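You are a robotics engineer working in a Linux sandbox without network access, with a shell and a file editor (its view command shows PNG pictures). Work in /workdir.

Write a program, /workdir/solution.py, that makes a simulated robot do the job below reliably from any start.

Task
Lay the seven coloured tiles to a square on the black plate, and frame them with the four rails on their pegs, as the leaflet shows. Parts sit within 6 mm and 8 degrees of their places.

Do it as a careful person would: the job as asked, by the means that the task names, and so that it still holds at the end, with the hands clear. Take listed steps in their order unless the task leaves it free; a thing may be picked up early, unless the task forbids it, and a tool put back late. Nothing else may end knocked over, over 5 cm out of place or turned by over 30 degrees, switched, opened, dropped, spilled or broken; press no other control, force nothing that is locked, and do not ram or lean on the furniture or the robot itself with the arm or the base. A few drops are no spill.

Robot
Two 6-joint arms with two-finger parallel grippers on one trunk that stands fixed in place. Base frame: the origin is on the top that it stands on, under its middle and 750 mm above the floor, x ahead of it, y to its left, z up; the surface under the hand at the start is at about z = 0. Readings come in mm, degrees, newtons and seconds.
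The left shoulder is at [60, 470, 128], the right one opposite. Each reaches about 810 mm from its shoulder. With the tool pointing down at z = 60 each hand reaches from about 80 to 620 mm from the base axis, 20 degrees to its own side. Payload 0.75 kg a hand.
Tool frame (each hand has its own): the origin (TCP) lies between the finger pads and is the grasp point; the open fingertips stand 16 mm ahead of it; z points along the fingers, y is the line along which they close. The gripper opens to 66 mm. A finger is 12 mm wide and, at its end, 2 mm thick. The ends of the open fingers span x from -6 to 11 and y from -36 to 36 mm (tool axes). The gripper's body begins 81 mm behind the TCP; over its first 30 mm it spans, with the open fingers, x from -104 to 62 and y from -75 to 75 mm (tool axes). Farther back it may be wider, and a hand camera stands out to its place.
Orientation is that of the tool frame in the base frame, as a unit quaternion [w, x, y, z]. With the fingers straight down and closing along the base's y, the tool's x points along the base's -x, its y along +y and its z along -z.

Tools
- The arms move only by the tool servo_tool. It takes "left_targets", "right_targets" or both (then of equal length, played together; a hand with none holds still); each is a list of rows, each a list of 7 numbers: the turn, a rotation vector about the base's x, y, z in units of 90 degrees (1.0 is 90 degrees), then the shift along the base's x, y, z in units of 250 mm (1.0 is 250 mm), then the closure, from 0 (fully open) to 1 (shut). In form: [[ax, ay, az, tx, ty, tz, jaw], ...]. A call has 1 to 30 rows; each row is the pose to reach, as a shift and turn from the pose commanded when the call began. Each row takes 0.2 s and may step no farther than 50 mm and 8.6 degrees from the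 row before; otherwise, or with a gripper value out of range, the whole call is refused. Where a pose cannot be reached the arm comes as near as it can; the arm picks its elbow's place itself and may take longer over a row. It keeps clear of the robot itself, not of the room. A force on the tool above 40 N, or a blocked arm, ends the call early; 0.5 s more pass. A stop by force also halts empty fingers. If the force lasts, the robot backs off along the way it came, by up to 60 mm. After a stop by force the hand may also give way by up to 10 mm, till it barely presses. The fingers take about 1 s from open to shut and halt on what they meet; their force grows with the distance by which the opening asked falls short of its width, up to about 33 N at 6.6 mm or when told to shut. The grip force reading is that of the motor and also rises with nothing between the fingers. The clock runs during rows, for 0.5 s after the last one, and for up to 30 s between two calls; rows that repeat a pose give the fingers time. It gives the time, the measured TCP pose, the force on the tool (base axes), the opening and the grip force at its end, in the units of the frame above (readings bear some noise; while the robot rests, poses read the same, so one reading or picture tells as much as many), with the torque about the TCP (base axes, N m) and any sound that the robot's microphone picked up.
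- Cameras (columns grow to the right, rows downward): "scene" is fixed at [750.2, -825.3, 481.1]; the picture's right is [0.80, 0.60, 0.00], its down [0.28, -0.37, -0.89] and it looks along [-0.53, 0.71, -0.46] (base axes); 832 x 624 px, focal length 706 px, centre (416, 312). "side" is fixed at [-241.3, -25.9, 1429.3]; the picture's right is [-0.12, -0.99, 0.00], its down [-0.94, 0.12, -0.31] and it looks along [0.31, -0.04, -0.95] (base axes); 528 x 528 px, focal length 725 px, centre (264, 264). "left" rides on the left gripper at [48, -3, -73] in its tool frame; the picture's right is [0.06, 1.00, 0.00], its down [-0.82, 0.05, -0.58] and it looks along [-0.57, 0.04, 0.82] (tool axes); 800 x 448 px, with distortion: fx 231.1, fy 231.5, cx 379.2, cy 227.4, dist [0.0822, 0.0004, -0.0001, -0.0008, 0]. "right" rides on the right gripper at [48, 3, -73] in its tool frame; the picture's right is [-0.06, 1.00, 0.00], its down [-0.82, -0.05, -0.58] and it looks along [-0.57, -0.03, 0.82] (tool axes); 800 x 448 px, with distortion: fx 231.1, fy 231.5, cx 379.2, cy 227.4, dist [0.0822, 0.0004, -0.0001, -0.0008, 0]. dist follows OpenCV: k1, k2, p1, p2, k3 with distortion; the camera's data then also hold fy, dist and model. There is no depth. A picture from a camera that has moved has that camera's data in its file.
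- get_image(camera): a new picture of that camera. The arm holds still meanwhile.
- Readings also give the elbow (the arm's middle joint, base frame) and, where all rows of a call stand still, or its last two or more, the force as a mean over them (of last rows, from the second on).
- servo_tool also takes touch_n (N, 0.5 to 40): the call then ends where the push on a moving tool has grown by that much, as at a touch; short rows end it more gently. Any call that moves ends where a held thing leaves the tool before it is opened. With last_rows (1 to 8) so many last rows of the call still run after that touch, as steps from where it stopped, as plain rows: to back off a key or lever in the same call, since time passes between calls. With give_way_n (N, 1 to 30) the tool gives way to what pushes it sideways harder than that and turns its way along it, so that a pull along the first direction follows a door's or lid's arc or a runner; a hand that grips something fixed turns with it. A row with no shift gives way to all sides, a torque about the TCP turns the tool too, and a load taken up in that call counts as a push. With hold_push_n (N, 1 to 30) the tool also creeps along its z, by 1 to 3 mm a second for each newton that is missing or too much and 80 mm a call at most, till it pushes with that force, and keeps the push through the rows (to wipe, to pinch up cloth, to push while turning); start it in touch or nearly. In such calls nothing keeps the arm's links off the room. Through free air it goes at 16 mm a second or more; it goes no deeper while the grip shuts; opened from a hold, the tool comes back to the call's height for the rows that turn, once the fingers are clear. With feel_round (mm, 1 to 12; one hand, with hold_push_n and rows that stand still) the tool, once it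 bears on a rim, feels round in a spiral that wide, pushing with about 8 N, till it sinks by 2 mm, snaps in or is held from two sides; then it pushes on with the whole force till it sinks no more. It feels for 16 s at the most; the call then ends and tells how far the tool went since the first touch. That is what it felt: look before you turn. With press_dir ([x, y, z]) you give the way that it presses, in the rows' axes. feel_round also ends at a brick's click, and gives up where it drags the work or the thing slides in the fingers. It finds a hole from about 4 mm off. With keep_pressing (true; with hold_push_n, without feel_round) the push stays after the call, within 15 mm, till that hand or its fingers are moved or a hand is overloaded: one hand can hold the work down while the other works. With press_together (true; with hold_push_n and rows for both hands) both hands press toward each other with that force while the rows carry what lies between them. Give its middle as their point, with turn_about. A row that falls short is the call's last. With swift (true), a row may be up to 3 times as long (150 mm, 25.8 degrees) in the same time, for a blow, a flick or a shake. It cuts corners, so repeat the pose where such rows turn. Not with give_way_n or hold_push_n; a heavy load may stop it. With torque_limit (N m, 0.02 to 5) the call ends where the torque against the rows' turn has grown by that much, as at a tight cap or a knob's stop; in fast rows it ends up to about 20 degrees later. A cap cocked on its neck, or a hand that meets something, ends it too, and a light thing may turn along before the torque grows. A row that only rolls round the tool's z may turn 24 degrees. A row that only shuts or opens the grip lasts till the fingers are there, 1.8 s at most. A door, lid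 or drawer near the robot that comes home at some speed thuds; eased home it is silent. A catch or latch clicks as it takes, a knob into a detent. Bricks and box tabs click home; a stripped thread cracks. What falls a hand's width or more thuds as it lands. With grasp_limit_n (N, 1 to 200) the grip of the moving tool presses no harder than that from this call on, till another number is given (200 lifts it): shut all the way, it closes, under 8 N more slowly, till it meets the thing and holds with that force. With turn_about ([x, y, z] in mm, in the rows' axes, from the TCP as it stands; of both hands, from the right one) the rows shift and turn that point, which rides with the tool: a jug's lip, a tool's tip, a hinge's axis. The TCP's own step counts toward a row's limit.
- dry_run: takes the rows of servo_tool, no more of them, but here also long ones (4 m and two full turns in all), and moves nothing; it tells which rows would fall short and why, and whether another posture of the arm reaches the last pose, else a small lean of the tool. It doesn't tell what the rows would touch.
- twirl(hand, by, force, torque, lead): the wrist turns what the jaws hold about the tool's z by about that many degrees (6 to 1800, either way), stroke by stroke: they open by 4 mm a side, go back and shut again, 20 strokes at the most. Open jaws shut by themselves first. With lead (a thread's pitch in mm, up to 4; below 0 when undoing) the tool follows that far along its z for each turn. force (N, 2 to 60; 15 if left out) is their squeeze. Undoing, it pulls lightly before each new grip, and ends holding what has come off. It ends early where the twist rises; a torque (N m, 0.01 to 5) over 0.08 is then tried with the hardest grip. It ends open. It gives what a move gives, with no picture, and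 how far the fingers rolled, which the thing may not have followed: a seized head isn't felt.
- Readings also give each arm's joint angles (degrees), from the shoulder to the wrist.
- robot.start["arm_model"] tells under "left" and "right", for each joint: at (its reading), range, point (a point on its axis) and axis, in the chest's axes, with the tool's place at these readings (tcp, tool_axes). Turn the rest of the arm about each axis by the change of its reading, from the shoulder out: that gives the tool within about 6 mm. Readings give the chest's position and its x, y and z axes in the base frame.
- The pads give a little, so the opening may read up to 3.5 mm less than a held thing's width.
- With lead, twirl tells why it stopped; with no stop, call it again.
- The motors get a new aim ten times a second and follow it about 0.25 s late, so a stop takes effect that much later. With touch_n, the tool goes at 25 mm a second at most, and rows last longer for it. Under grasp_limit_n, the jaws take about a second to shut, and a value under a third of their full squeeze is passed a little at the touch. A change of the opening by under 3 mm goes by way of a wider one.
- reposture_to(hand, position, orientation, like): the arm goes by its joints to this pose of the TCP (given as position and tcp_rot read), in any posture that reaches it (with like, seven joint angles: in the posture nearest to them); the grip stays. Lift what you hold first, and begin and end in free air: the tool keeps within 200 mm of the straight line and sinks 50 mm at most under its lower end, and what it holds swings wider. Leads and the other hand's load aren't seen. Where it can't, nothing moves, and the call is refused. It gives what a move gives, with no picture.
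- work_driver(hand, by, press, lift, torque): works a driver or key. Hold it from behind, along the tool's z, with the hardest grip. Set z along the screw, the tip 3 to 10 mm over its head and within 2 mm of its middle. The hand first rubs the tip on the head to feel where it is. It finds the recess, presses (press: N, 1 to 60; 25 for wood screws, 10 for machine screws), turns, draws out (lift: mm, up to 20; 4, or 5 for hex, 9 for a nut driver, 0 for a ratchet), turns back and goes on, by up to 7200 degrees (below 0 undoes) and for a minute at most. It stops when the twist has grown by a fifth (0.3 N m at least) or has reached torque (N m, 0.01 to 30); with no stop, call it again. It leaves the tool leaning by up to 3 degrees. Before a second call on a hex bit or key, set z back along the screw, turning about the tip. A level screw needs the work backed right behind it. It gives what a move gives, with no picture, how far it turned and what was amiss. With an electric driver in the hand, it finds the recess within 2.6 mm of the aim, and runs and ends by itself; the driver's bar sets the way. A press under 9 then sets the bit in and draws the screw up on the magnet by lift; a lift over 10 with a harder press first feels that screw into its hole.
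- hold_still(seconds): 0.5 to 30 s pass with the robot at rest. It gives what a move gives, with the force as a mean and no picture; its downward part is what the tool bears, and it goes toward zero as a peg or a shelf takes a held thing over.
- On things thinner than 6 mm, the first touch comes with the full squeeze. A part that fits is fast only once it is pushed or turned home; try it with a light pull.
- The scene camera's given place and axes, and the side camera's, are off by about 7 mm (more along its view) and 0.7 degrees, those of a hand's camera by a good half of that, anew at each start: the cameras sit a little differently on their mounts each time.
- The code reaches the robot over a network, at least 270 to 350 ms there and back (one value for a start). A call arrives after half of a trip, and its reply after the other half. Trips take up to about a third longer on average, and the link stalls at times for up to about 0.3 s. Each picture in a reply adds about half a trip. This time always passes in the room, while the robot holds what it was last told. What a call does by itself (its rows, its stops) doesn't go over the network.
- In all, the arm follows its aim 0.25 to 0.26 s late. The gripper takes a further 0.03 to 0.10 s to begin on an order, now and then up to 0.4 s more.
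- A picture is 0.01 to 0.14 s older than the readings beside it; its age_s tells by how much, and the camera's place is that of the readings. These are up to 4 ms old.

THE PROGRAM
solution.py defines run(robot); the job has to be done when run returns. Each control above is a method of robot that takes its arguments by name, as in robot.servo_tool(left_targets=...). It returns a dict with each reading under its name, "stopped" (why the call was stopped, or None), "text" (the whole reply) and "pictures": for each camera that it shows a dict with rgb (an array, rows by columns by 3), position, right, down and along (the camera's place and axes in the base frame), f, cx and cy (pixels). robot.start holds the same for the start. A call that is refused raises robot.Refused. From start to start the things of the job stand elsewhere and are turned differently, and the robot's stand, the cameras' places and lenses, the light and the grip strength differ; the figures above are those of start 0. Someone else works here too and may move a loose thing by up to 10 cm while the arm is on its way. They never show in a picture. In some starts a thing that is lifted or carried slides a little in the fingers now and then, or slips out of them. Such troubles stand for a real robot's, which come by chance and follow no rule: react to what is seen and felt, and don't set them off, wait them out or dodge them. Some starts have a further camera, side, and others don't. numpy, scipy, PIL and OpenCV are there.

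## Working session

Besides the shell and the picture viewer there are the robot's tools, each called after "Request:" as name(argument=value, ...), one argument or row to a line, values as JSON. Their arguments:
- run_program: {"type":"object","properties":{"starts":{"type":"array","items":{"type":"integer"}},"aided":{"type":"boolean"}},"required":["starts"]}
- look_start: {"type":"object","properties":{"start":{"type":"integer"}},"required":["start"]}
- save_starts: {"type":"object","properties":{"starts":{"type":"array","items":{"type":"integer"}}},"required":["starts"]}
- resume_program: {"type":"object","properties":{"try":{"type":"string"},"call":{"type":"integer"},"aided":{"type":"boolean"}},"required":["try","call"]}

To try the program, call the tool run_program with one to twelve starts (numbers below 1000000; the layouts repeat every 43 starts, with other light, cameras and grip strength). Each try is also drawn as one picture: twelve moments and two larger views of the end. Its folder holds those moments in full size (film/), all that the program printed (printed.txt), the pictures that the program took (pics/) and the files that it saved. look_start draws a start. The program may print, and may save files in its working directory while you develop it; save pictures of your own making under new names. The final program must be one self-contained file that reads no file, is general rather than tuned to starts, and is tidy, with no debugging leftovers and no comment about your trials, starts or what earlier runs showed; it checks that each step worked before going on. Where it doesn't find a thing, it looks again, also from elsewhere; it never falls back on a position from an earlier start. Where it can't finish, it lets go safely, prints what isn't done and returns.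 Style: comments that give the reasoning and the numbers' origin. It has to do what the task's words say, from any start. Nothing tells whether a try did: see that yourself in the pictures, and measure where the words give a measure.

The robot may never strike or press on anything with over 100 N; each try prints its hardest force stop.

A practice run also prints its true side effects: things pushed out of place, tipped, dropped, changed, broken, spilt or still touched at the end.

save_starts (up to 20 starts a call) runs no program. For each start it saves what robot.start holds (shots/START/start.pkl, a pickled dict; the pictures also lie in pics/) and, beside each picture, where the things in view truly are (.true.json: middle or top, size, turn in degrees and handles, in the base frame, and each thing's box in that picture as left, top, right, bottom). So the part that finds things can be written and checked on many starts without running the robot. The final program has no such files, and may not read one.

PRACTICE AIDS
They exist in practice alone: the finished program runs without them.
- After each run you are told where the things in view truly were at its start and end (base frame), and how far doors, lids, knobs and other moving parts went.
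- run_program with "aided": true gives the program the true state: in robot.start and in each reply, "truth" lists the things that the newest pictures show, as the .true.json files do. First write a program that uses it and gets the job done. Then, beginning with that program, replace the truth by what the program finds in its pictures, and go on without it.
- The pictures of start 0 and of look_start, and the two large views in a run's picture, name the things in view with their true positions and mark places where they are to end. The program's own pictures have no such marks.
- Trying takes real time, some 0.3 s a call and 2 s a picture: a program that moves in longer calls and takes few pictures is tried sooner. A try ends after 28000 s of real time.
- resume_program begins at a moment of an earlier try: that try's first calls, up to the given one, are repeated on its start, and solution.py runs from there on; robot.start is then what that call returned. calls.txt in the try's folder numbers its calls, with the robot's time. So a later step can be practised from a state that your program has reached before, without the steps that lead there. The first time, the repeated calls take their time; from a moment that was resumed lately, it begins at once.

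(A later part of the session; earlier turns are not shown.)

```bash
cd /workdir && cat src/p5*.py src/p6*.py
```

```text
# --------------------------------------------------------------------- parts

# Corners of the tiles in the leaflet's square of 128 mm, in the plate frame, in steps of 32 mm.
TILES = {"pink": [(2, 2), (0, 0), (2, -2)], "blue": [(2, -2), (0, 0), (-2, -2)],
         "yellow": [(2, 2), (0, 2), (1, 1)], "orange": [(0, 0), (-1, 1), (-1, -1)],
         "red": [(-1, 1), (-2, 0), (-2, -2), (-1, -1)], "purple": [(0, 2), (-2, 2), (-2, 0)],
         "green": [(0, 2), (-1, 1), (0, 0), (1, 1)]}
TILE_HEIGHT, TILE_INSET = 5.0, 0.2          # a tile is cut that much under its place, on each side
RAIL_HALF, RAIL_HEIGHT = np.array([73.0, 9.0]), 12.0
HOLES, HOLE_RADIUS = np.array([[45.0, 0], [-45.0, 0]]), 4.5
# Hue range, least saturation, and range of brightness over the table's, after white balance.
COLOURS = {"red": (-6, 13, 0.4, 0.6, 9), "orange": (19, 32, 0.3, 0.93, 9), "rail": (17, 32, 0.28, 0.2, 0.9),
           "table": (36, 50, 0.25, 0.45, 9), "yellow": (55, 72, 0.4, 0.7, 9), "green": (85, 120, 0.18, 0.7, 9),
           "blue": (150, 215, 0.1, 0.88, 9), "purple": (270, 310, 0.3, 0.55, 9), "pink": (316, 345, 0.35, 0.6, 9),
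           "board": (160, 215, 0.1, 0.4, 0.9)}


def coloured(shot, rgb, name, slack=0.0):
    """How well colours of this picture suit the named thing, from 0 to 1; slack widens the ranges."""
    hsv = cv2.cvtColor(np.float32(rgb / shot.arm.tint).reshape(1, -1, 3), cv2.COLOR_RGB2HSV).reshape(rgb.shape)
    first, last, saturation, dim, bright = COLOURS[name]
    off = abs(wrap(hsv[..., 0] - (first + last) / 2, 360)) - (last - first) / 2 - 12 * slack
    light = hsv[..., 2] / shot.light
    return ramp(off, 3, -1) * ramp(hsv[..., 1] / saturation + slack / 2, 0.7, 1.1) * \
        ramp(np.minimum(light - dim, bright - light) + 0.4 * slack, -0.06, 0.04)


class Part(Body):
    """A tile or rail. Its frame lies under its centre of area; folds is its number of like turns."""

    def __init__(self, name):
        self.name, self.is_rail = name, name == "rail"
        self.laid = False
        self.folds = {"green": 4, "red": 2, "rail": 2}.get(name, 1)
        if self.is_rail:
            super().__init__(box(-1, 1, -1, 1) * RAIL_HALF, RAIL_HEIGHT)
        else:
            corners = 32.0 * np.array(TILES[name])
            n, before = normals(corners), np.roll(normals(corners), 1, axis=0)
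            inward = (n + before) / (1 + np.sum(n * before, axis=1))[:, None]
            super().__init__(corners - corners.mean(axis=0) - TILE_INSET * inward, TILE_HEIGHT)
            self.home = flat(*corners.mean(axis=0), z=PLATE_TOP)
            # The corners are rounded, which matters where a tip comes near a peg.
            sides = unit(np.roll(self.outline, -1, axis=0) - self.outline)
            blunt = np.vstack([self.outline + 1.5 * sides, self.outline - 1.5 * np.roll(sides, 1, axis=0)])
            self.corners = np.vstack([at_height(blunt, 0), at_height(blunt, TILE_HEIGHT)])
        points, sides = [], []
        for i, (a, b) in enumerate(zip(self.outline, np.roll(self.outline, -1, axis=0))):
            length = norm(b - a)
            for t in np.linspace(3.5, length - 3.5, int(np.clip(length / 3.5, 3, 20))) / length:
                points.append(a + t * (b - a))
                sides.append(i)
        self.samples, self.sample_sides = np.array(points), np.array(sides)

    def alike(self, T):
        """All poses in which the part covers the same place."""
        return [T @ flat(0, 0, k * 2 * np.pi / self.folds) for k in range(self.folds)]

    def attitudes(self, T):
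        """Ways in which the part may lie about T: a rail also on its side or on an edge."""
        middle = flat(0, 0, 0, self.height / 2)
        rolls = (0, 35, -35, 90) if self.is_rail else (0,)
        return [raised(T @ middle @ pose(rot_x(r * DEG)) @ inv(middle), 3.0 * (r != 0)) for r in rolls]


def part_sightings(shot, part, T, reach, bodies, lifted):
    """The edges of the part, and rims of its holes, that this picture shows; and how many it should.

    A lying tile's sides are in shade, so its top face stands out. A rail's or a lifted
    tile's are nearly as bright as the top, and there the silhouette is the clear line.
    """
    M = inv(shot.camera) @ T
    facing = part.normals @ inv(M)[:3, 3] - part.offsets > 0
    silhouette = lifted or part.is_rail

    def in_view(points):
        seen = shot.sees(shot.pixels(apply(M, points)))
        for body in bodies:
            if body is not part and body.T is not None and norm(body.T[:2, 3] - T[:2, 3]) < 400:
                seen &= ~body.hides(shot.camera[:3, 3], apply(T, points))
        return seen

    points, outward = [], []
    for face, z in ((-2, part.height), (-1, 0.0)):
        chosen = facing[part.sample_sides] != facing[face] if silhouette else np.full(len(part.samples), z > 0)
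        points.append(at_height(part.samples[chosen], z))
        outward.append(part.normals[part.sample_sides[chosen]] + silhouette * part.normals[face])
    points, outward = np.vstack(points), np.vstack(outward)
    keep = in_view(points)
    points, outward, wanted = points[keep], outward[keep], keep.sum()
    inner = at_height(np.vstack([0.3 * part.samples, 0.7 * part.samples]), part.height / (1 + (T[2, 2] < 0.9)))
    inner = inner[in_view(inner)]
    if not wanted or len(inner) < 4:
        return [], wanted
    rgb = shot.colours(shot.pixels(apply(M, inner))[None])[0]
    rgb = rgb[coloured(shot, rgb, part.name, slack=float(reach < 7 or lifted)) > 0.5]
    if len(rgb) < 0.25 * len(inner):
        return [], wanted
    own = np.median(rgb, axis=0)

    def same(rgb, lenient=False):
        light = (rgb.sum(axis=-1) + 10) / (own.sum() + 10)
        cast = norm(rgb / light[..., None] - own, axis=-1) / norm(own)
        return ramp(abs(np.log(light)) - 0.45 * lenient, 0.4, 0.15) * ramp(cast - 0.06 * lenient, 0.14, 0.06)

    def along(outward):
        return np.cross((0, 0, 1), outward)

    index, planes, _ = shot.trace(M, points, along(outward), outward, reach,
                                  lambda a, b: same(a, silhouette) * (1 - 0.65 * same(b)))
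    sightings = [(shot, shot.camera, points[index], planes, np.full(len(index), 0.5))]
    eye = inv(M)[:3, 3]
    if part.is_rail and reach < 7 and norm(eye) < 260 and abs(eye[2] - part.height / 2) > 0.5 * norm(eye):
        outward = np.tile(at_height(ring(1, 10), 0), (2, 1))
        points = at_height(np.repeat(HOLES, 10, axis=0), part.height * facing[-2]) + HOLE_RADIUS * outward
        keep = in_view(points)
        points, outward = points[keep], outward[keep]
        index, planes, count = shot.trace(M, points, along(outward), outward, min(reach, 4),
                                          lambda a, b: same(b) * (1 - same(a)))
        sightings.append((shot, shot.camera, points[index], planes, np.full(len(index), 1.0)))
        wanted += count
    return sightings, wanted


def fit_part(shots, part, prior, doubt, reaches, bodies=(), lifted=False):
    """The part's pose, the share of its visible outline that bears it out, and what doubt remains, in mm."""
    T = prior
    for reach in reaches:
        found = [part_sightings(shot, part, T, reach, bodies, lifted) for shot in shots]
        T, information, miss = fit_pose(T, sum((f[0] for f in found), []), prior, doubt, max(0.6, reach / 4))
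    support = np.sum(abs(miss) < 1.0) / max(sum(f[1] for f in found), 15)
    variance = np.diag(inv(information + inv(doubt)))
    return T, support, np.sqrt(variance[0] + variance[1] + 30 ** 2 * variance[5])


# ----------------------------------------------------------------- the scene

LEAFLET_HALF, LEAFLET_LENGTH, LEAFLET_LEAN = 211.0, 300.0, 28 * DEG     # an A3 sheet on a stand
BOARD_TOP = 10.0


class Scene:
    """What lies where on the table, as far as the pictures have shown it."""

    def __init__(self):
        self.plate = Body(box(-1, 1, -1, 1) * PLATE_HALF, PLATE_TOP)
        self.pegs = [Body(ring(PEG_RADIUS + 0.2, 8), PEG_TOP) for _ in PEGS]
        self.board = Body(box(-95, 95, -100, 100), BOARD_TOP)
        ridge = LEAFLET_LENGTH * np.array([np.sin(LEAFLET_LEAN), np.cos(LEAFLET_LEAN)])
        self.leaflet = Body(np.array([(0, 0), (210, 0), ridge]), 2 * LEAFLET_HALF)      # lies on its side
        self.tiles = {name: Part(name) for name in TILES}
        self.rails = [Part("rail") for _ in range(4)]
        self.parts = [*self.tiles.values(), *self.rails]
        self.grid = Grid(-60, 680, -520, 520, 2.5)
        self.bare = np.zeros(self.grid.shape, bool)       # cells that have shown the bare table

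    def set_plate(self, T):
        self.plate.T = T
        for peg, place in zip(self.pegs, PEGS):
            peg.T = T @ flat(*place)

    def low_things(self, *but):
        return [b for b in (self.plate, self.board, *self.pegs, *self.parts) if b.T is not None and b not in but]

    def floor_at(self, point):
        """Height of the plate, board or table under a point."""
        return max([b.height for b in (self.plate, self.board)
                    if b.T is not None and outside(point, b.footprint) < 0], default=0.0)

    def find_leaflet(self, shots):
        """Slide the sheet's outline about behind the plate until white paper ends just there."""
        papers = []
        for shot in shots:
            rgb = np.float32(shot.rgb / shot.arm.tint)
            top = rgb.max(axis=2)
            papers.append(ramp(np.ptp(rgb, axis=2) / (top + 1), 0.25, 0.15) * ramp(top, 110, 150))

        def border(inset):
            half = LEAFLET_HALF - inset
            face = [(0, y, inset) for y in np.linspace(-200, 200, 40)] + \
                [(0, y, z) for y in (-half, half) for z in np.linspace(10, 230, 30)]
            return np.array(face) @ rot_y(LEAFLET_LEAN).T

        inner, outer = (np.vstack([border(sign * d) for d in (2, 5, 10)]) for sign in (1, -1))

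        def contrast(x):
            total = 0
            for shot, paper in zip(shots, papers):
                a, b = (shot.project(apply(self.plate.T @ flat(*x), p)) for p in (inner, outer))
                both = shot.sees(a) & shot.sees(b)
                total += paper[tuple(np.int32(a[both] + 0.5).T[::-1])].sum()
                total -= paper[tuple(np.int32(b[both] + 0.5).T[::-1])].sum()
            return total

        x = np.array([PLATE_HALF + 70, 0.0, 0.0])
        for ranges in ((70, 200, 20 * DEG), (30, 100, 6 * DEG), (8, 12, 2 * DEG)):
            for step in np.diag(ranges):
                x = max((x + k * step for k in np.linspace(-1, 1, 41)), key=contrast)
        note("leaflet", x, float(contrast(x)))
        if contrast(x) > 100:
            self.leaflet.T = self.plate.T @ flat(*x) @ pose(rot_x(np.pi / 2), (0, LEAFLET_HALF, 0))

    def views(self, shots, grid, z):
        """Each picture as it falls on the plane at height z, with a weight for each cell."""
        points = np.dstack([grid.points, np.full(grid.shape, z)])
        result = []
        for shot in shots:
            rgb, seen = grid.view(shot, z)
            eye = shot.camera[:3, 3]
            if self.leaflet.T is not None:
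                seen &= ~self.leaflet.hides(eye, points)
            glare = ramp(rgb.min(axis=-1), 190, 235)
            result.append((shot, rgb, seen * (1.02 - glare) * ramp(norm(points - eye, axis=-1), 520, 200) ** 2))
        return result

    @staticmethod
    def evidence(views, name):
        """From -1 to 1 for each cell, whether it has the named colour; 0 where no picture tells."""
        votes = sum(weight * (2 * coloured(shot, rgb, name) - 1) for shot, rgb, weight in views)
        return votes / (sum(weight for _, _, weight in views) + 0.01)

    def survey(self, shots):
        """Find the board, the bare table and all parts that are still unknown."""
        low, high = self.views(shots, self.grid, 4), self.views(shots, self.grid, 16)
        self.bare |= self.evidence(low, "table") > 0.3
        if self.board.T is None:
            middle = self.views(shots, self.grid, BOARD_TOP)
            evidence = np.maximum(self.evidence(middle, "board"), -0.5 - 0.5 * self.evidence(middle, "table"))
            evidence[self.grid.mask(self.plate.footprint)] = -1
            score, x, y, yaw = self.grid.match(evidence, self.board.outline, 10, np.arange(-90, 90, 2) * DEG)
            note("board", float(score), x, y, yaw / DEG)
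            self.board.T = flat(x, y, yaw) if score > 0.3 else None
        for part in self.parts * 2:         # twice, since a part that lies on another helps to explain it
            if part.T is None:
                self.spot(part, high if part.is_rail else low, self.grid)
        for part in self.parts:             # the table under and beside a part is bare once that has gone
            if part.T is not None:
                self.bare |= cv2.dilate(np.uint8(self.grid.mask(part.footprint)), np.ones((9, 9), np.uint8)) > 0

    def spot(self, part, views, grid):
        """Match the part's shape to its colour's patches, and keep the first whose outline fits."""
        evidence = self.evidence(views, part.name)
        for other in self.parts:
            if other is not part and other.T is not None:
                evidence[grid.mask(other.footprint)] = -1 if other.name == part.name else 0
        yaws = np.arange(0, 360 / part.folds, 3 if part.is_rail else 8) * DEG
        for _ in range(3):
            score, x, y, yaw = grid.match(evidence, part.outline, 6, yaws)
            if score < 0.2:
                break
            guess = flat(x, y, yaw, self.floor_at(np.array([x, y])))
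            shots = sorted((shot for shot, _, _ in views),
                           key=lambda shot: -np.mean(shot.sees(shot.project(apply(guess, part.corners))))
                           / norm(shot.camera[:3, 3] - guess[:3, 3]) ** 2)[:3]
            if self.measure(part, shots, part.attitudes(guess), (9, 6, 4, 2, 2)):
                note("spot", part.name, float(score), part.middle, tilt_of(part.T) / DEG)
                return True
            evidence[grid.mask(hull(apply(guess, part.corners)))] = -1
        return False

    def props(self, part, T):
        """Whether the part, at T, rests on the edge of something or on another part."""
        footprint, middle = hull(apply(T, part.corners)), apply(T, (0, 0, part.height / 2))
        for body in self.low_things(part, *self.pegs):
            if gap_between(footprint, body.footprint) < -1.5:
                if body.middle[2] < middle[2] if body in self.parts else outside(middle, body.footprint) > -3:
                    return True
        return False

    def measure(self, part, shots, guesses, reaches):
        """Fit a part that lies somewhere, and keep its pose if the pictures bear it out."""
        loose = spread(5, 5, 6, 6) if part.is_rail else spread(5, 3, 3, 6)
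        fits = [fit_part(shots, part, guess, loose, reaches, self.parts) for guess in guesses]
        T, support, doubt = max(fits, key=lambda fit: fit[1] - 0.1 * tilt_of(fit[0]))
        if T[2, 2] < 0:
            T = T @ pose(rot_x(np.pi), (0, 0, part.height))
        # Most parts lie flat on something of known height, which settles three of the six unknowns.
        if tilt_of(T) < 15 * DEG and not self.props(part, T):
            guess = flat(T[0, 3], T[1, 3], yaw_of(T), self.floor_at(T[:2, 3]))
            fit = fit_part(shots, part, guess, spread(3, 0.7, 0.2, 3), (4, 2), self.parts)
            if fit[1] > support - 0.15:
                T, support, doubt = fit
        note("  measure", part.name, T[:3, 3], yaw_of(T) / DEG, "tilt", tilt_of(T) / DEG, float(support), float(doubt))
        if support > 0.5 and doubt < 4:
            part.T = T
            return True
        return False

    def lying_on(self, part):
        """The parts that overlap this one from above."""
        return [other for other in self.parts if other is not part and other.T is not None
                and other.middle[2] > part.middle[2] + 1 and gap_between(part.footprint, other.footprint) < -1.5]

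    def refit_plate(self, shot, nominal):
        """Follow the half millimetre by which the plate seems to move from one posture to the next."""
        heads = apply(self.plate.T, at_height(PEGS, PEG_TOP - 1))
        bare = np.ones(len(PEGS), bool)
        for part in self.parts:
            if part.T is not None:
                for offset in at_height(ring(PEG_RADIUS + 2, 4), 0):
                    bare &= ~part.hides(shot.camera[:3, 3], heads + offset)
        T, _, count = fit_plate(shot, nominal, spread(0.8, 0.6, 0.15, 0.25), (4, 2), bare)
        note("  plate", twist_of(inv(nominal) @ T) / [1, 1, 1, DEG, DEG, DEG], count)
        for part in self.parts:
            if part.laid:
                part.T = T @ inv(self.plate.T) @ part.T
        self.set_plate(T)

    def free_places(self, part, yaw):
        """Poses in which the part would lie flat on the table, board or plate, with room for fingers."""
        points = self.grid.points[::5, ::5].reshape(-1, 2)
        outline = part.outline @ rot_z(yaw)[:2, :2].T
        rim = np.vstack([outline, (outline + np.roll(outline, 1, axis=0)) / 2])[:, None] + points
        room = cv2.distanceTransform(np.uint8(self.bare), cv2.DIST_L2, 3) * self.grid.cell
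        cells = np.int32((rim - self.grid.origin) / self.grid.cell).clip(0, np.array(self.grid.shape) - 1)
        floor = np.where(room[cells[..., 0], cells[..., 1]].min(axis=0) > 12, 0.0, np.nan)
        for body in self.low_things(part):
            near = gap_between(outline, body.footprint, points) < 14
            if body in (self.plate, self.board):
                floor[near] = np.nan
                floor[outside(rim, body.footprint).max(axis=0) < -6] = body.height
            else:
                floor[near] = np.nan
        return [flat(x, y, yaw, z) for (x, y), z in zip(points, floor) if z >= 0]
```

```bash
cd /workdir && cat src/p7*.py src/p8*.py
```

```text
# ------------------------------------------------------- room for the hand

TRAVEL_HEIGHT = 62.0        # of the fingertips: over every part and switch, yet a short fall for a part that slips
POLE = Body(ring(36, 8), 1500, np.eye(4))


def rim_points(x0, x1, half, z):
    corners = box(x0, x1, -half, half)
    k = np.arange(0, 1, 0.1)[:, None, None]
    return at_height((corners + k * (np.roll(corners, -1, axis=0) - corners)).reshape(-1, 2), z)


# The open fingers, and the gripper's body as the task gives it, in the hand frame.
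HAND_HULL = np.vstack([rim_points(-5, 5, 35, 0), rim_points(-25, 15, 58, -50), rim_points(-104, 62, 75, -97),
                       rim_points(-104, 62, 75, -127), rim_points(-115, 62, 75, -170), rim_points(-45, 45, 45, -230)])


def finger_room(T, gaps, bodies, shifts=np.zeros(2), sides=(-1, 1)):
    """Least distance of the fingers from low things, while the opening is anywhere between the two gaps."""
    room = np.full(shifts.shape[:-1], 20.0)
    for side in sides:
        def section(h):
            outline = box(-TIP_HALF - 0.36 * h, TIP_HALF + 0.2 * h, gaps[0] / 2, gaps[1] / 2 + finger_thickness(h))
            return apply(T, at_height(outline * (1, side), -h))
        tip = section(0)
        for body in bodies:
            depth = body.top - tip[:, 2].min()
            if depth > -3 and norm(body.T[:2, 3] - T[:2, 3]) < 220:
                beside = gap_between(hull(np.vstack([tip, section(max(depth, 0))])), body.footprint, shifts)
                # Passing over a thing is as good as passing beside it, with a smaller margin.
                room = np.minimum(room, np.maximum(beside, -3 * depth if depth < 0 else -np.inf))
    return room


def finger_thickness(height):
    return 1.6 + 0.45 * height


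class Grasp:
    """A way to hold a part: the hand's pose in the part's frame, the width there, and a cost."""

    def __init__(self, hand, width, cost, fine):
        self.hand, self.width, self.cost, self.fine = hand, width, cost, fine

    @property
    def opening(self):
        return min(OPEN, self.width + 11)

    def aligned(self, grip):
        """The nearest pose in the hand that flat pads allow: slid along them, or turned between them."""
        return twist(twist_of(grip @ self.hand) * (1, 0, 1, 0, 1, 0)) @ inv(self.hand)

    def doubt(self, slide, swing):
        """Covariance of the held part's pose, in its own axes, if it may have slid and swung so far."""
        R, p = self.hand[:3, :3], self.hand[:3, 3]
        change = np.block([[R, np.cross(p, R.T).T], [np.zeros((3, 3)), R]])
        return change @ np.diag([slide, 0.2, slide, 0.3 * DEG, swing * DEG, 0.3 * DEG]) ** 2 @ change.T


def grasps_of(part):
    """Across the longest side and through the centre of area: a triangle's tip meets the other pad.

    A leaning hand reaches farther, but is not used to lay a tile in its place.
    """
    grasps = []
    lengths = norm(np.roll(part.outline, -1, axis=0) - part.outline, axis=1)
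    across = normals(part.outline)[lengths > lengths.max() - 1]
    across = across[:max(1, part.folds // 2)]
    slides = {"rail": (0, 20, -20, 40, -40), "green": (0, 9, -9), "red": (0, 7, -7)}.get(part.name, (0,))
    height = 6.5 if part.is_rail else 1.0       # on a rail, the tips stay above the tiles beside it
    for n in np.vstack([across, -across]):
        extent = part.corners[:, :2] @ n
        along = np.array([n[1], -n[0]])
        for slide in slides:
            for pitch in (0, 12, -12, 25, -25):
                middle = n * (extent.max() + extent.min()) / 2 + slide * along
                lowest = height + TIP_HALF * abs(np.sin(pitch * DEG))
                hand = hand_pose((*middle, lowest), np.arctan2(along[1], along[0]), pitch * DEG)
                grasps.append(Grasp(hand, np.ptp(extent), abs(slide) / 20 + abs(pitch) / 8, part.is_rail or not pitch))
    return grasps


class Planner:
    """Chooses poses and paths that the arms reach without meeting the leaflet, the trunk or themselves."""

    def __init__(self, scene):
        self.scene = scene

    def clearance(self, arm, T, load=np.zeros((0, 3))):
        """Distance of the hand, its load and the forearm from the leaflet and the trunk."""
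        wrist = apply(T, (0, 0, -WRIST_TO_TCP - TCP_TO_TIP))
        forearm = wrist + np.outer((50, 100, 150), unit(arm.shoulder - wrist))
        points = apply(T, np.vstack([HAND_HULL, load]))
        return min(min(body.beyond(points).max(axis=1).min(), body.beyond(forearm).max(axis=1).min() - 45)
                   for body in (POLE, self.scene.leaflet) if body.T is not None)

    def cost(self, arm, T):
        """How ill the pose suits the arm, with room to come down on it; infinite where it cannot."""
        if norm(T[:2, 3] - arm.shoulder[:2]) > 690 or not arm.reaches(raised(T, 55)):
            return np.inf
        q = arm.joints_for(T)
        spare = np.minimum(q - JOINT_LOW, JOINT_HIGH - q) / DEG
        clearance = self.clearance(arm, T)
        if spare.min() < 4 or clearance < 5:
            return np.inf
        return 3 * ramp(spare[2], 30, 5) + ramp(spare[5], 40, 4) + 4 * ramp(clearance, 35, 5)

    def allowed(self, arm, T):
        """Near its trunk or the arm's own foot, the robot has the last word."""
        if norm(T[:2, 3]) > 190 and norm(T[:2, 3] - arm.shoulder[:2]) > 290:
            return True
        start = hand_pose(arm.shoulder * (1, 1, 0) + (250, -200 * arm.side, 90), -40 * DEG * arm.side)
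        above = raised(T, 60)
        return arm.would_reach([start] + arm.line(start, above, 150)[::-3][::-1] + [moved(T, d) for d in
                               ((4, 4, 20), (-4, -4, 10), (4, -4, 5), (-4, 4, -2))])

    def route(self, arm, A, B, load):
        """Corners of the shortest clear way from A to B, round the leaflet and the trunk."""
        def pulled(T, x):
            return moved(T, (x - T[0, 3], 0, 0))

        def between(x, turned):
            return pose(turned[:3, :3], (x, *(A[1:3, 3] + B[1:3, 3]) / 2))

        ways = [[B]]
        for x in (180, 240, 300, 360):
            ways += [[between(x, A), B], [between(x, B), B], [pulled(A, x), B], [pulled(B, x), B],
                     [pulled(A, x), pulled(B, x), B]]
        ways.sort(key=lambda way: sum(norm(a[:3, 3] - b[:3, 3]) + 20 for a, b in zip([A] + way, way)))

        def margin(T):
            foot = norm(T[:2, 3] - arm.shoulder[:2]) - 190
            return min(self.clearance(arm, T, load), foot) if arm.joints_for(T)[2] > JOINT_LOW[2] - 3 * DEG else -50

        wanted = min(30, margin(A), margin(B)) - 2
        worst = []
        for way in ways:
            worst.append(min(margin(T) for a, b in zip([A] + way, way) for T in arm.line(a, b, 20)))
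            if worst[-1] >= wanted:
                return way
        note("route", float(max(worst)), float(wanted))
        if max(worst) < min(wanted, 3) - 3:
            raise Trouble(f"no clear way for the {arm.name} hand")
        return ways[int(np.argmax(worst))]


# ------------------------------------------------------------ single actions

class Hands:
    """Looking, picking, setting down and sliding, with one arm at a time."""

    def __init__(self, robot):
        self.arms = [Arm(robot, "left"), Arm(robot, "right")]
        self.scene = Scene()
        self.planner = Planner(self.scene)
        self.active = None              # the arm that is out over the table
        self.held = None                # the part in its fingers ...
        self.grasp = None               # ... how it was taken ...
        self.grip = None                # ... and that part's pose in the hand frame
        self.plate = None               # the plate's pose as calibrated

    def park(self):
        arm, self.active = self.active, None
        if arm:
            self.move(arm, hand_pose((270, 440 * arm.side, 210), -45 * DEG * arm.side))

    def travel(self, arm, T):
        if arm is not self.active:
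            self.park()
            self.active = arm
        self.move(arm, T)

    def move(self, arm, T):
        load = apply(self.grip, self.held.corners) if self.held else np.zeros((0, 3))
        start, end = (raised(X, max(0, TRAVEL_HEIGHT - X[2, 3])) for X in (arm.hand, T))
        way = self.planner.route(arm, start, end, load)
        stopped = arm.go(*([start] if start[2, 3] > arm.hand[2, 3] + 15 else []), *way, step=40)
        miss = arm.hand[:3, 3] - end[:3, 3]
        note("move", arm.name, T[:3, 3], yaw_of(T @ DOWN) / DEG, len(way), "miss", miss, stopped)
        if norm(miss) > 12 and not stopped:
            stopped = arm.go(end)
        if stopped or norm(arm.hand[:3, 3] - end[:3, 3]) > 25:
            raise Trouble(f"the {arm.name} hand did not get where it should: {stopped}")

    def look(self, arm):
        """A picture, from which the held part, the plate and the parts on it are measured anew."""
        shot = arm.look()
        scene = self.scene
        if self.held:
            self.feel(arm)
            part, prior = self.held, shot.hand @ self.grasp.aligned(self.grip)
            fits = [fit_part([shot], part, prior, self.grasp.doubt(slide, swing), reaches, lifted=True)
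                    for slide, swing, reaches in ((1.5, 0.7, (6, 4, 2, 2)), (6, 10, (20, 14, 8, 4, 2, 2)))]
            T, support, doubt = fits[fits[1][1] > fits[0][1] + 0.1]
            note("  held", part.name, twist_of(self.grasp.hand @ inv(shot.hand) @ T) / [1, 1, 1, DEG, DEG, DEG], float(fits[0][1]), float(fits[1][1]), float(doubt), "gap", arm.gap)
            if support > 0.4:
                self.grip = inv(shot.hand) @ T
            part.T = shot.hand @ self.grip
        if norm(shot.hand[:2, 3] - self.plate[:2, 3]) < 130:
            scene.refit_plate(shot, self.plate)
            for part in scene.parts:
                if part.laid:
                    self.follow_up(shot, part)
        return shot

    def feel(self, arm):
        """Check that the held part is still between the fingers."""
        if self.held and arm.gap < self.grasp.width - 6:
            part, self.held = self.held, None
            part.T = None
            raise Trouble(f"the {part.name} part slipped out of the fingers")

    def follow_up(self, shot, part):
        """Update a part that lies on the plate; what the picture does not show stays as it was."""
        guess = self.scene.plate.T @ level(inv(self.scene.plate.T) @ part.T)
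        guess[2, 3] = self.scene.plate.T[2, 3] + PLATE_TOP
        T, support, doubt = fit_part([shot], part, guess, spread(1.5, 0.4, 0.3, 1.5), (6, 3, 2), self.scene.parts)
        if support > 0.6:
            part.T = T
        note("  laid", part.name, self.offset(part), float(support), float(doubt))
        return support

    def offset(self, part):
        """The part's distance from its place: away, to the left, up (mm) and turned (degrees)."""
        T = inv(self.scene.plate.T) @ part.T
        return np.r_[T[:3, 3] - part.home[:3, 3], wrap(yaw_of(T) - yaw_of(part.home), 2 * np.pi / part.folds) / DEG]

    def rehearse(self, arm, T, height):
        """Practise the descent in the air above T until the arm ends where it is asked to."""
        for trust in (0.9, 0.6, 0.5):
            miss = arm.land(raised(T, height), trust)
            note("  rehearse", miss)
            if norm(miss) < (1.2 if trust > 0.8 else 1.8):
                break

    def descend(self, arm, T, beside, above):
        """Land on T within these tolerances; the fingers may end on something, which shows as height."""
        for _ in range(4):
            miss = arm.land(T, 0.0)
            note("  land", miss, "force", arm.force)
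            if norm(miss[:2]) < beside and miss[2] < above:
                return
            self.rehearse(arm, T, 16)
        raise Trouble(f"the {arm.name} hand does not come down where it should")

    def pick(self, arm, part, grasp):
        scene = self.scene
        arm.aim_gap(OPEN)
        self.travel(arm, raised(part.T @ grasp.hand, 55))
        shots = [self.look(arm)]
        self.confirm(part, shots)
        arm.aim_gap(grasp.opening)
        arm.land(raised(part.T @ grasp.hand, 22), 1.0)
        shots = [self.look(arm)]
        self.confirm(part, shots)
        T = part.T @ grasp.hand
        self.rehearse(arm, T, 16)
        self.descend(arm, T, 1.3 if grasp.width > 60 else 2.5, 1.8)
        grip = inv(arm.hand) @ part.T
        arm.set_gap(0)
        note("  closed", arm.gap, float(grasp.width))
        if not -5 < arm.gap - grasp.width < 2:
            arm.set_gap(grasp.opening)
            arm.rise(40)
            raise Trouble(f"the fingers did not close on the {part.name} part")
        self.held, self.grasp, self.grip, part.laid = part, grasp, grasp.aligned(grip), False
        arm.rise(45)
        self.look(arm)

    def confirm(self, part, shots):
        """Measure a part from close by, just before it is taken."""
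        before = part.T
        if not self.scene.measure(part, shots, [before] + part.attitudes(level(before)), (14, 8, 4, 2, 2)):
            part.T = None
            raise Trouble(f"the {part.name} part is no longer where it was")

    def release(self, arm, width):
        arm.set_gap(min(OPEN, width + 3))
        part, self.held = self.held, None
        part.T = arm.hand @ self.grip
        arm.rise(45)
        arm.aim_gap(OPEN)

    def set_down(self, arm, T, width):
        """Leave the held part at a free place."""
        part = self.held
        self.travel(arm, raised(T @ inv(self.grip), 45))
        self.look(arm)
        hand = T @ inv(self.grip)
        arm.land(raised(hand, 16), 1.0)
        note("  set down", arm.land(raised(hand, 0.5), 0.0))
        self.release(arm, width + 5)
        part.T = T

    def push(self, arm, tip, direction, stroke):
        """Set the shut fingers down and open them, so that one of them pushes along direction.

        The jaws move far more exactly than the arm does. stroke(hand) gives the opening that
        brings the finger to its goal from where the hand has really come to rest.
        """
        self.travel(arm, raised(tip, 45))
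        arm.aim_gap(1.0)
        arm.land(raised(tip, 20), 1.0)
        self.rehearse(arm, tip, 16)
        self.descend(arm, tip, 2.0, 1.3)
        before = arm.hand
        gap = stroke(before)
        arm.set_gap(gap)
        note("  pushed", float(gap), arm.gap, "gave", (arm.hand[:2, 3] - before[:2, 3]) @ direction, "force", arm.force)
        arm.set_gap(1.0)
        arm.rise(45)
        arm.set_gap(OPEN)
```

```bash
cd /workdir && cat src/p9*.py; cat dev/x5.py dev/rec.py; cat dev/v.py dev/show.py dev/u.py; ls dev runs
```

```text
# ------------------------------------------------------------------- the job

# Until the last tile is in, each waits this far from its place (away, to the left), so that
# the next one finds a gap of 2 mm or more on every side. The pegs leave 5.4 mm for that.
WAITING = {"pink": (0.4, 3.6), "blue": (0.4, -0.4), "yellow": (-0.7, 2.8), "orange": (-2.2, 0.2),
           "red": (-4.2, 0.8), "purple": (-3.8, 3.8), "green": (-1.6, 1.6)}
SNUG = (0.4, -0.4)          # the frame is that much wider than the square, on each side
# The rails' places in the leaflet's order: far, right, left, near.
RAIL_HOMES = [flat(0, 0, k * np.pi / 2) @ flat(73.4, 9.1, np.pi / 2, PLATE_TOP) for k in (0, 3, 1, 2)]


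def view_pose(target, yaw, pitch, roll, distance):
    """A hand pose that has the target in the clear part of the picture, above the fingers."""
    T = hand_pose((0, 0, 0), yaw, pitch, roll)
    return moved(T, target - apply(T, (45.0, 0, -94) + distance * np.array([-0.17, 0, 0.985])))


class Job(Hands):

    def get_to_know(self):
        """Look over the table with both hands, and calibrate them on their fingers and the plate."""
        scene, shots = self.scene, {}
        for self.active in self.arms:
            self.park()
        for arm in self.arms:
            shots[arm] = self.sweep(arm)
            self.travel(arm, hand_pose((200, 260 * arm.side, 160), -90 * DEG * arm.side, -20 * DEG))
            arm.set_gap(16)
            narrow = arm.look()
            arm.aim_gap(OPEN)
            arm.mount = find_mount(shots[arm] + [narrow], arm.mount)
            arm.tint = np.median([shot.table / shot.table[1] for shot in shots[arm]], axis=0) \
                * TABLE_COLOUR[1] / TABLE_COLOUR
            for shot in shots[arm]:
                shot.update()
        plate, score = spot_plate([shot for arm in self.arms for shot in shots[arm][2:]])
        note("plate", plate[:2, 3], yaw_of(plate) / DEG, float(score))
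        views = []
        for arm in self.arms[::-1]:
            plate = self.calibrate_arm(arm, plate, views)
        self.plate = plate
        scene.set_plate(plate)
        shots = sum(shots.values(), []) + [shot for shot, _, _ in views]
        for shot in shots:
            shot.update()
        scene.find_leaflet(shots)
        scene.survey(shots)

    def sweep(self, arm):
        """Pictures of this arm's half of the table, from well above all that stands on it."""
        shots = []
        for y, pitch in ((480, 0), (360, 0), (240, 0), (120, 0), (100, 24)):
            self.travel(arm, hand_pose((290, y * arm.side, 205 - 1.2 * pitch), -90 * DEG * arm.side, pitch * DEG))
            shots.append(arm.look())
        return shots

    def calibrate_arm(self, arm, plate, views):
        """Add this arm's views of the plate, from many sides, and refit its errors after each."""
        toward = unit((plate[:3, 3] - arm.shoulder) * (1, 1, 0))
        own = 0
        for yaw, pitch, roll, distance in ((0, 15, 0, 290), (55, 10, 20, 260), (100, -10, 25, 230), (25, 10, 0, 190),
                                           (-55, 10, -20, 260), (-100, -10, -25, 230)):
            T = view_pose(plate[:3, 3], arm.bearing(plate[:3, 3]) + yaw * DEG, pitch * DEG, roll * DEG, distance)
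            places = (moved(T, -k * toward) for k in range(0, 200, 5))
            T = next((T for T in places if self.planner.cost(arm, raised(T, -20)) < 3.5
                      and T[0, 3] < plate[0, 3] + 10), None)
            if T is None:
                continue
            self.travel(arm, T)
            shot = arm.look()
            guess, reaches = (plate, (10, 6, 3, 2)) if own >= 2 else (spot_plate([shot])[0], (24, 14, 8, 5, 3, 2))
            seen, information, count = fit_plate(shot, guess, spread(15, 15, 5, 5), reaches)
            note(arm.name, yaw, "n", count, twist_of(inv(plate) @ seen) / [1, 1, 1, DEG, DEG, DEG])
            if count > 50:
                views.append((shot, inv(shot.camera) @ seen, information))
                plate, misses = calibrate(self.arms, views, plate)
                own += 1
        note("calibrated", arm.name, np.sqrt((misses ** 2).mean(0)), arm.errors / np.r_[[DEG] * 6, [1] * 6, [DEG] * 3])
        return plate

    def ways_to_take(self, part, T, fine=False):
        """(cost, arm, grasp) for taking the part as it lies at T, or for leaving it there."""
        others = self.scene.low_things(part)
        ways = []
        for grasp in grasps_of(part):
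            if grasp.fine or not fine:
                hand = T @ grasp.hand
                costs = [(self.planner.cost(arm, hand), arm) for arm in self.arms]
                if min(cost for cost, _ in costs) < np.inf:
                    room = 9.0 if fine else finger_room(hand, (grasp.width, grasp.opening), others)
                    ways += [(cost + grasp.cost + 8 * ramp(room, 2, -3), arm, grasp) for cost, arm in costs]
        return sorted((way for way in ways if way[0] < np.inf), key=lambda way: way[0])

    def direct_ways(self, part, T, goal):
        """(cost, arm, grasp, goal) for bringing the part from T to the goal in one grasp."""
        ways = [(cost + self.planner.cost(arm, end @ grasp.hand), arm, grasp, end)
                for cost, arm, grasp in self.ways_to_take(part, T) if grasp.fine for end in part.alike(goal)]
        return sorted((way for way in ways if way[0] < np.inf), key=lambda way: way[0])

    def fetch(self, part, goal):
        """Take the part so that it can be laid at the goal, by way of a free place if need be."""
        for _ in range(3):
            for cost, arm, grasp, end in self.direct_ways(part, part.T, goal)[:8]:
                if cost < 7 and self.planner.allowed(arm, part.T @ grasp.hand):
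                    note("fetch", part.name, arm.name, float(cost), float(grasp.cost))
                    self.pick(arm, part, grasp)
                    return arm, grasp, end
            self.hand_over(part, goal)
        raise Trouble(f"no hand can bring the {part.name} part to its place")

    def hand_over(self, part, goal):
        """Move the part to a free place from which one of the hands can bring it to the goal."""
        first = next((way for way in self.ways_to_take(part, part.T)[:25]
                      if self.planner.allowed(way[1], part.T @ way[2].hand)), None)
        if first is None:
            raise Trouble(f"no hand can take the {part.name} part")
        _, arm, grasp = first
        ends = [(self.planner.cost(taker, end @ g.hand) + g.cost, taker, g)
                for g in grasps_of(part) if g.fine for end in part.alike(goal) for taker in self.arms]
        ends = sorted(ends, key=lambda end: end[0])[:4]
        taker = ends[0][1]
        places = [T for yaw in np.arange(0, 360, 30) * DEG for T in self.scene.free_places(part, yaw)]

        def remoteness(T):
            return max(norm(T[:2, 3] - a.shoulder[:2]) for a in (arm, taker)) + 3 * max(0, 160 - norm(T[:2, 3])) \
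                + 0.3 * norm(T[:2, 3] - goal[:2, 3]) + 30 * (T[2, 3] == PLATE_TOP)

        rated = [(self.planner.cost(arm, T @ grasp.hand) + remoteness(T) / 40
                  + min(cost + self.planner.cost(a, T @ g.hand) for cost, a, g in ends), T)
                 for T in sorted(places, key=remoteness)[:200]]
        for cost, T in sorted(rated, key=lambda item: item[0])[:10]:
            if cost < np.inf and self.planner.allowed(arm, T @ grasp.hand):
                note("hand over", part.name, arm.name, "at", T[:3, 3], yaw_of(T) / DEG, float(cost))
                self.pick(arm, part, grasp)
                self.set_down(arm, T, grasp.width)
                return
        raise Trouble(f"no free place for the {part.name} part")

    def lay_rail(self, rail, home):
        scene = self.scene
        rail.home = home
        arm, grasp, end = self.fetch(rail, self.plate @ home)
        end = inv(self.plate) @ end
        entry = PEG_TOP - PLATE_TOP - 1.5           # the holes just over the pegs' bevels

        def hand(height):
            return raised(scene.plate.T @ end, height) @ inv(self.grip)

        self.travel(arm, hand(50))
        self.look(arm)
        for _ in range(4):
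            arm.land(hand(entry + 14), 1.0)
            self.look(arm)
            self.rehearse(arm, hand(entry), 8)
            miss = arm.land(hand(entry), 0.0)
            note("  entry", miss, arm.force)
            arm.go(hand(-1.0), step=2.5, trust=0.0)
            height = (inv(hand(0)) @ arm.hand)[2, 3]
            note("  seat", arm.hand[:3, 3] - hand(0)[:3, 3], arm.force)
            if -height < 3:
                break
        self.release(arm, grasp.width + 2)
        rail.T, rail.laid = scene.plate.T @ end, True
        arm.set_gap(OPEN)
        self.look(arm)

    def staging(self, part, goal, width):
        """The pose nearest to the goal at which there is room to let go of the held tile, and that room."""
        scene = self.scene
        others = scene.low_things(part, scene.plate, scene.board)
        shifts = Grid(-14, 14.1, -14, 14.1, 0.25).points
        outline = hull(apply(goal, part.corners))
        room = np.min([gap_between(outline, body.footprint, shifts) for body in others], axis=0)
        best = (np.inf,)
        # Lower is gentler; from 6 mm up the fingertips stay above the tiles round about.
        for height in (1.2, 6.0 - (inv(self.grip))[2, 3]):
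            hand = raised(goal, height) @ inv(self.grip)
            fingers = finger_room(hand, (width, width + 1.5), others, shifts) + 1.0
            cost = 0.05 * norm(shifts, axis=-1) + 0.05 * height + ramp(np.minimum(room, fingers), 2.5, -7.5) ** 2 * 60
            i = np.unravel_index(cost.argmin(), cost.shape)
            if cost[i] < best[0]:
                best = (cost[i], moved(goal, (*shifts[i], height)), min(room[i], fingers[i]))
        note("  staging", best[1][:3, 3] - goal[:3, 3], "room", float(best[2]))
        return best[1:]

    def lay_tile(self, part):
        scene = self.scene
        # Pink is pushed at a slant, so it starts as far to the left as it has to stay off the rail.
        shift = (-6.5, 10.5) if part.name == "pink" else WAITING[part.name]
        arm, grasp, end = self.fetch(part, self.plate @ moved(part.home, (*shift, 0)))
        end = inv(self.plate) @ end

        def hand():
            return self.staging(part, scene.plate.T @ end, grasp.width)[0] @ inv(self.grip)

        self.travel(arm, raised(hand(), 45))
        self.look(arm)
        arm.land(raised(hand(), 16), 1.0)
        self.look(arm)
        T = hand()
        self.rehearse(arm, T, 12)
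        self.descend(arm, T, 1.3, 1.8)
        self.release(arm, grasp.width)
        part.T, part.laid = raised(part.T, PLATE_TOP - part.T[2, 3]), True
        note("  released at", self.offset(part))
        arm.set_gap(OPEN)
        self.look(arm)

    def pushes(self, goals, tolerance):
        """(need, part, side, point on it) for each push that would bring a tile nearer to its goal."""
        scene, found = self.scene, []
        for part, shift in goals.items():
            goal = min(part.alike(scene.plate.T @ moved(part.home, (*shift, 0))),
                       key=lambda G: abs(yaw_of(inv(G) @ part.T)))
            for i, n in enumerate(part.normals[:-2]):
                ends = at_height(part.outline[[i, (i + 1) % len(part.outline)]], 0)
                out = apply(inv(goal) @ part.T, 0.85 * ends + 0.15 * ends[::-1]) @ n - part.offsets[i]
                if out.max() > tolerance and out.mean() > 0.3 * tolerance:
                    found.append((out.max(), part, goal, i))
        return sorted(found, key=lambda item: -item[0])

    def nudge(self, part, goal, i, beyond):
        """Push side i of the tile to where it belongs, and that much beyond. False if no finger fits in."""
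        scene = self.scene
        n, height = part.normals[i], 1.8
        along = np.cross((0, 0, 1), n)
        ends = at_height(part.outline[[i, (i + 1) % len(part.outline)]], 0) @ along
        direction = -(goal[:3, :3] @ n)[:2]
        others = scene.low_things(part, scene.plate, scene.board)
        ways = []
        for slide in sorted(np.arange(-30, 31, 1.5), key=abs):
            if not ends[0] + 7 < slide < ends[1] - 7:
                continue
            point = n * part.offsets[i] + slide * along
            out = apply(inv(goal) @ part.T, point) @ n - part.offsets[i]
            back = out + 3.0 + finger_thickness(TILE_HEIGHT - height)
            for flip in (0, np.pi):
                tip = goal @ hand_pose(point + back * n + (0, 0, height), np.arctan2(along[1], along[0]) + flip)
                gap = 2 * (out + 3.0 + beyond)
                front = int(np.sign(tip[:2, 1] @ direction))
                # The pushing finger may meet other tiles at the very end of its way, and move them too.
                room = min(finger_room(tip, (0, gap + 2), others, sides=(-front,)),
                           finger_room(tip, (0, gap - 2 * beyond - 3), others, sides=(front,)))
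                if room > 1.2:
                    ways += [(self.planner.cost(arm, tip) + abs(slide) / 4 + ramp(room, 3, 1) + (arm is not self.active)
                              + abs(yaw_of(inv(tip) @ arm.hand)) / 4, arm, tip) for arm in self.arms]
        cost, arm, tip = min(ways, key=lambda way: way[0], default=(np.inf, None, None))
        if cost == np.inf:
            return False

        def stroke(hand):
            T = inv(goal) @ hand
            return 2 * (T[:3, 3] @ n - part.offsets[i] - finger_thickness(TILE_HEIGHT - max(T[2, 3], 0)) + beyond)

        note("nudge", part.name, i, arm.name, float(cost), "from", self.offset(part))
        self.push(arm, tip, direction, stroke)
        out = (inv(goal) @ part.T)[:3, 3] @ n
        part.T = moved(part.T, (*(direction * max(out, 0)), 0))
        self.look(arm)
        return True

    def tidy(self, goals, tolerance, firm=(), rounds=5):
        """Slide laid tiles to their goals, the worst first. Firm ones end against the rails."""
        for _ in range(rounds):
            if not any(self.nudge(part, goal, i, 2.5 if part in firm else 0.2)
                       for _, part, goal, i in self.pushes(goals, tolerance)):
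                break

    def nearest_rail(self, home):
        rails = [rail for rail in self.scene.rails if not rail.laid and rail.T is not None]

        def effort(rail):
            ways = self.direct_ways(rail, rail.T, self.plate @ home)
            return min(ways[0][0] if ways else 10, 10) + tilt_of(rail.T) * 20 + 20 * len(self.scene.lying_on(rail))
        return min(rails, key=effort)

    def build(self):
        tiles = self.scene.tiles
        for home in RAIL_HOMES[:2]:
            self.lay_rail(self.nearest_rail(home), home)
            keep(self)
        goals = {}
        for name, part in tiles.items():
            self.lay_tile(part)
            keep(self)
            goals[part] = WAITING[name]
            if name == "blue":
                self.tidy({part: SNUG}, 1.0, firm=[part])
                goals[tiles["pink"]] = SNUG
            if name != "green":
                self.tidy(goals, 1.3, firm=[tiles["pink"]] if name != "pink" else [])
            keep(self)
        self.tidy(dict.fromkeys(tiles.values(), SNUG), 0.8, rounds=10)
        keep(self)
        for home in RAIL_HOMES[2:]:
            self.lay_rail(self.nearest_rail(home), home)
            keep(self)
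        self.park()


def run(robot):
    job = Job(robot)
    job.get_to_know()
    keep(job)
    job.build()

def keep(job):
    """development: state to resume from"""
    robots = [a.robot for a in job.arms]
    for a in job.arms: a.robot = None
    def enc(o):
        if isinstance(o, (Job, Arm, Scene, Planner, Body, Grid, Grasp)):
            if id(o) not in memo:
                memo[id(o)] = None; memo[id(o)] = (type(o).__name__, {k: enc(v) for k, v in o.__dict__.items()})
            return ('@', id(o))
        if isinstance(o, dict): return {'__d': [(enc(k), enc(v)) for k, v in o.items()]}
        if isinstance(o, list): return [enc(v) for v in o]
        if isinstance(o, set): return {'__s': [enc(v) for v in o]}
        if isinstance(o, np.ndarray) and o.size > 200000: return None
        return o
    memo = {}; root = enc(job)
    KEEP.setdefault('states', {})[len(REC.log) - 1 + KEEP.get('base', 0)] = pickle.dumps((root, memo))
    for a, r in zip(job.arms, robots): a.robot = r
    note('KEPT')
def restore(data, robot):
    root, memo = pickle.loads(data)
    objs = {i: globals()[c].__new__(globals()[c]) for i, (c, _) in memo.items()}
    def dec(o):
        if isinstance(o, tuple) and len(o) == 2 and isinstance(o[0], str) and o[0] == '@': return objs[o[1]]
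        if isinstance(o, dict): return {dec(k): dec(v) for k, v in o['__d']} if '__d' in o else {dec(v) for v in o['__s']}
        if isinstance(o, list): return [dec(v) for v in o]
        return o
    for i, (c, d) in memo.items(): objs[i].__dict__.update({k: dec(v) for k, v in d.items()})
    job = dec(root); job.scene.grid = Scene().grid
    for a in job.arms: a.robot = robot
    for p in job.scene.parts:
        fresh = Part(p.name).__dict__
        p.__dict__.update({k: v for k, v in fresh.items() if k not in p.__dict__ or k in ('corners', 'outline', 'offsets', 'samples')})
    job.__dict__.update({k: v for k, v in getattr(Job, 'DEFAULTS', {}).items() if k not in job.__dict__})
    return job


# ---- development only: record every reply
import pickle, time, traceback
class Recorder:
    def __init__(s, robot):
        s._r = robot; s.start = robot.start; s.Refused = robot.Refused; s.log = [('start', {}, robot.start)]
    def __getattr__(s, name):
        f = getattr(s._r, name)
        def call(**k):
            r = f(**k)
            keep = dict(r)
            if name == 'get_image':
                p = dict(r['pictures'][k['camera']]); p['png'] = cv2.imencode('.png', p.pop('rgb'), [cv2.IMWRITE_PNG_COMPRESSION, 1])[1]
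                keep['pictures'] = {k['camera']: p}
            s.log.append((name, k, keep))
            return r
        return call
NOTES = []
def note(*a):
    NOTES.append(f'[{len(REC.log) - 1}] ' + ' '.join(str(np.round(x, 2)) if isinstance(x, (float, np.ndarray)) else str(x) for x in a))
KEEP = {}
_run = run
def run(robot):
    global REC
    np.set_printoptions(precision=2, suppress=True, linewidth=200)
    REC = Recorder(robot); t = time.time(); c = time.process_time()
    try:
        _run(REC)
    except Exception:
        note(traceback.format_exc()); print('CRASH', traceback.format_exc()[-300:])
    finally:
        note('real', time.time() - t, 'cpu', time.process_time() - c)
        pickle.dump(REC.log, open('log.pkl', 'wb')); open('notes.txt', 'w').write('\n'.join(NOTES) + '\n')
        pickle.dump(KEEP, open('keep.pkl', 'wb'))
from d0 import *
import lib
exec(open('dev/x5.py').read())
def state(run,call=None):
    K=pickle.load(open(f'runs/{run}/keep.pkl','rb'))['states']
    c=max(k for k in K if call is None or k<=call) if call is None or min(K)<=call else min(K)
    return restore(K[c],None)
def vshot(L,job,i): return shot(L,{a.name:a for a in job.arms},i)
def crop(sh,draws,c,half=110,k=2):
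    im=cv2.resize(sh.rgb,None,fx=k,fy=k,interpolation=cv2.INTER_CUBIC)
    for p,T in draws: draw(im,sh,p,T,k=k)
    cs,_=cv2.findContours(cv2.resize(sh.clear,None,fx=k,fy=k),cv2.RETR_LIST,cv2.CHAIN_APPROX_NONE);cv2.drawContours(im,cs,-1,(0,255,255),1)
    return cv2.getRectSubPix(im,(2*half*k,2*half*k),(c[0]*k,c[1]*k))
# usage: show.py run i j k ...  (call numbers of pictures; negative = from the end)
from u import *
L=log(sys.argv[1]);P=[i for i,e in enumerate(L) if e[0]=='get_image']
idx=[P[int(a)] if int(a)<0 else min(P,key=lambda p:abs(p-int(a))) for a in sys.argv[2:]];print(idx)
sheet([pic(L[i])['rgb'][:330,130:630] for i in idx],min(3,len(idx)),1)
import sys,pickle,glob; sys.path.insert(0,'dev')
from lib import *
np.set_printoptions(precision=2,suppress=True,linewidth=200)
def log(run): return pickle.load(open(f'runs/{run}/log.pkl','rb'))
def pic(e):
    p=dict(list(e[2]['pictures'].values())[0]);p['rgb']=cv2.imdecode(p['png'],1);return p
def sheet(ims,cols,scale=1,name='v/a.png'):
    ims=[cv2.resize(np.uint8(np.clip(i,0,255)),None,fx=scale,fy=scale,interpolation=cv2.INTER_AREA if scale<1 else cv2.INTER_CUBIC) for i in ims]
    while len(ims)%cols: ims.append(ims[0]*0)
    cv2.imwrite(name,np.vstack([np.hstack(ims[i:i+cols]) for i in range(0,len(ims),cols)])[:,:,::-1])
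def joints(L,name):
    """(call, commanded q, read q, rows) per servo call of one arm"""
    side=1 if name=='left' else -1;sh=np.array([60,470*side,128.])
    rq=lambda r:np.array(r[name+'_joint angles'])[[0,1,3,4,5,6]]*DEG*(-side,1,1,-side,1,-side)
    C=forward(sh,rq(L[0][2]));out=[]
    for i,e in enumerate(L):
        if e[0]=='servo_tool' and name+'_targets' in e[1]:
            Ts=[pose(turn(np.array(r[:3])*90*DEG)@C[:3,:3],C[:3,3]+np.array(r[3:6])*250) for r in e[1][name+'_targets']];C=Ts[-1]
            out.append((i,inverse(sh,C)/DEG,rq(e[2])/DEG,np.array([inverse(sh,T) for T in Ts])/DEG,e[2]))
    return out
dev:
_r.py
a1.py
a10.py
a11.py
a12.py
a13.py
a2.py
a3.py
a4.py
a5.py
a6.py
a7.py
a8.py
a9.py
b1.py
b2.py
b3.py
b4.py
b5.py
b6.py
b7.py
b8.py
b9.py
c1.py
col.pkl
col2.pkl
d0.py
d1.py
d10.py
d11.py
d2.py
d3.py
d4.py
d5.py
d6.py
d7.py
d8.py
d9.py
e1.py
e2.py
e3.py
fobs.pkl
kin0.py
lib.py
pl.pkl
rec.py
show.py
t1.py
u.py
v.py
v1.py
vis0.py
x1.py
x2.py
x3.py
x4.py
x5.py

runs:
002_start1
005_start0
006_start0
007_start0
007_start4
008_start2
008_start3
008_start8
008_start9
009_start17
009_start3
009_start8
009_start9
010_start3
010_start8
010_start9
011_start10
012_start13
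012_start14
012_start16
012_start18
012_start23
012_start24
012_start29
012_start36
012_start42
012_start45
012_start6
012_start9
013_start14
013_start36
013_start9
014_start0
015_start36
016_start36
```

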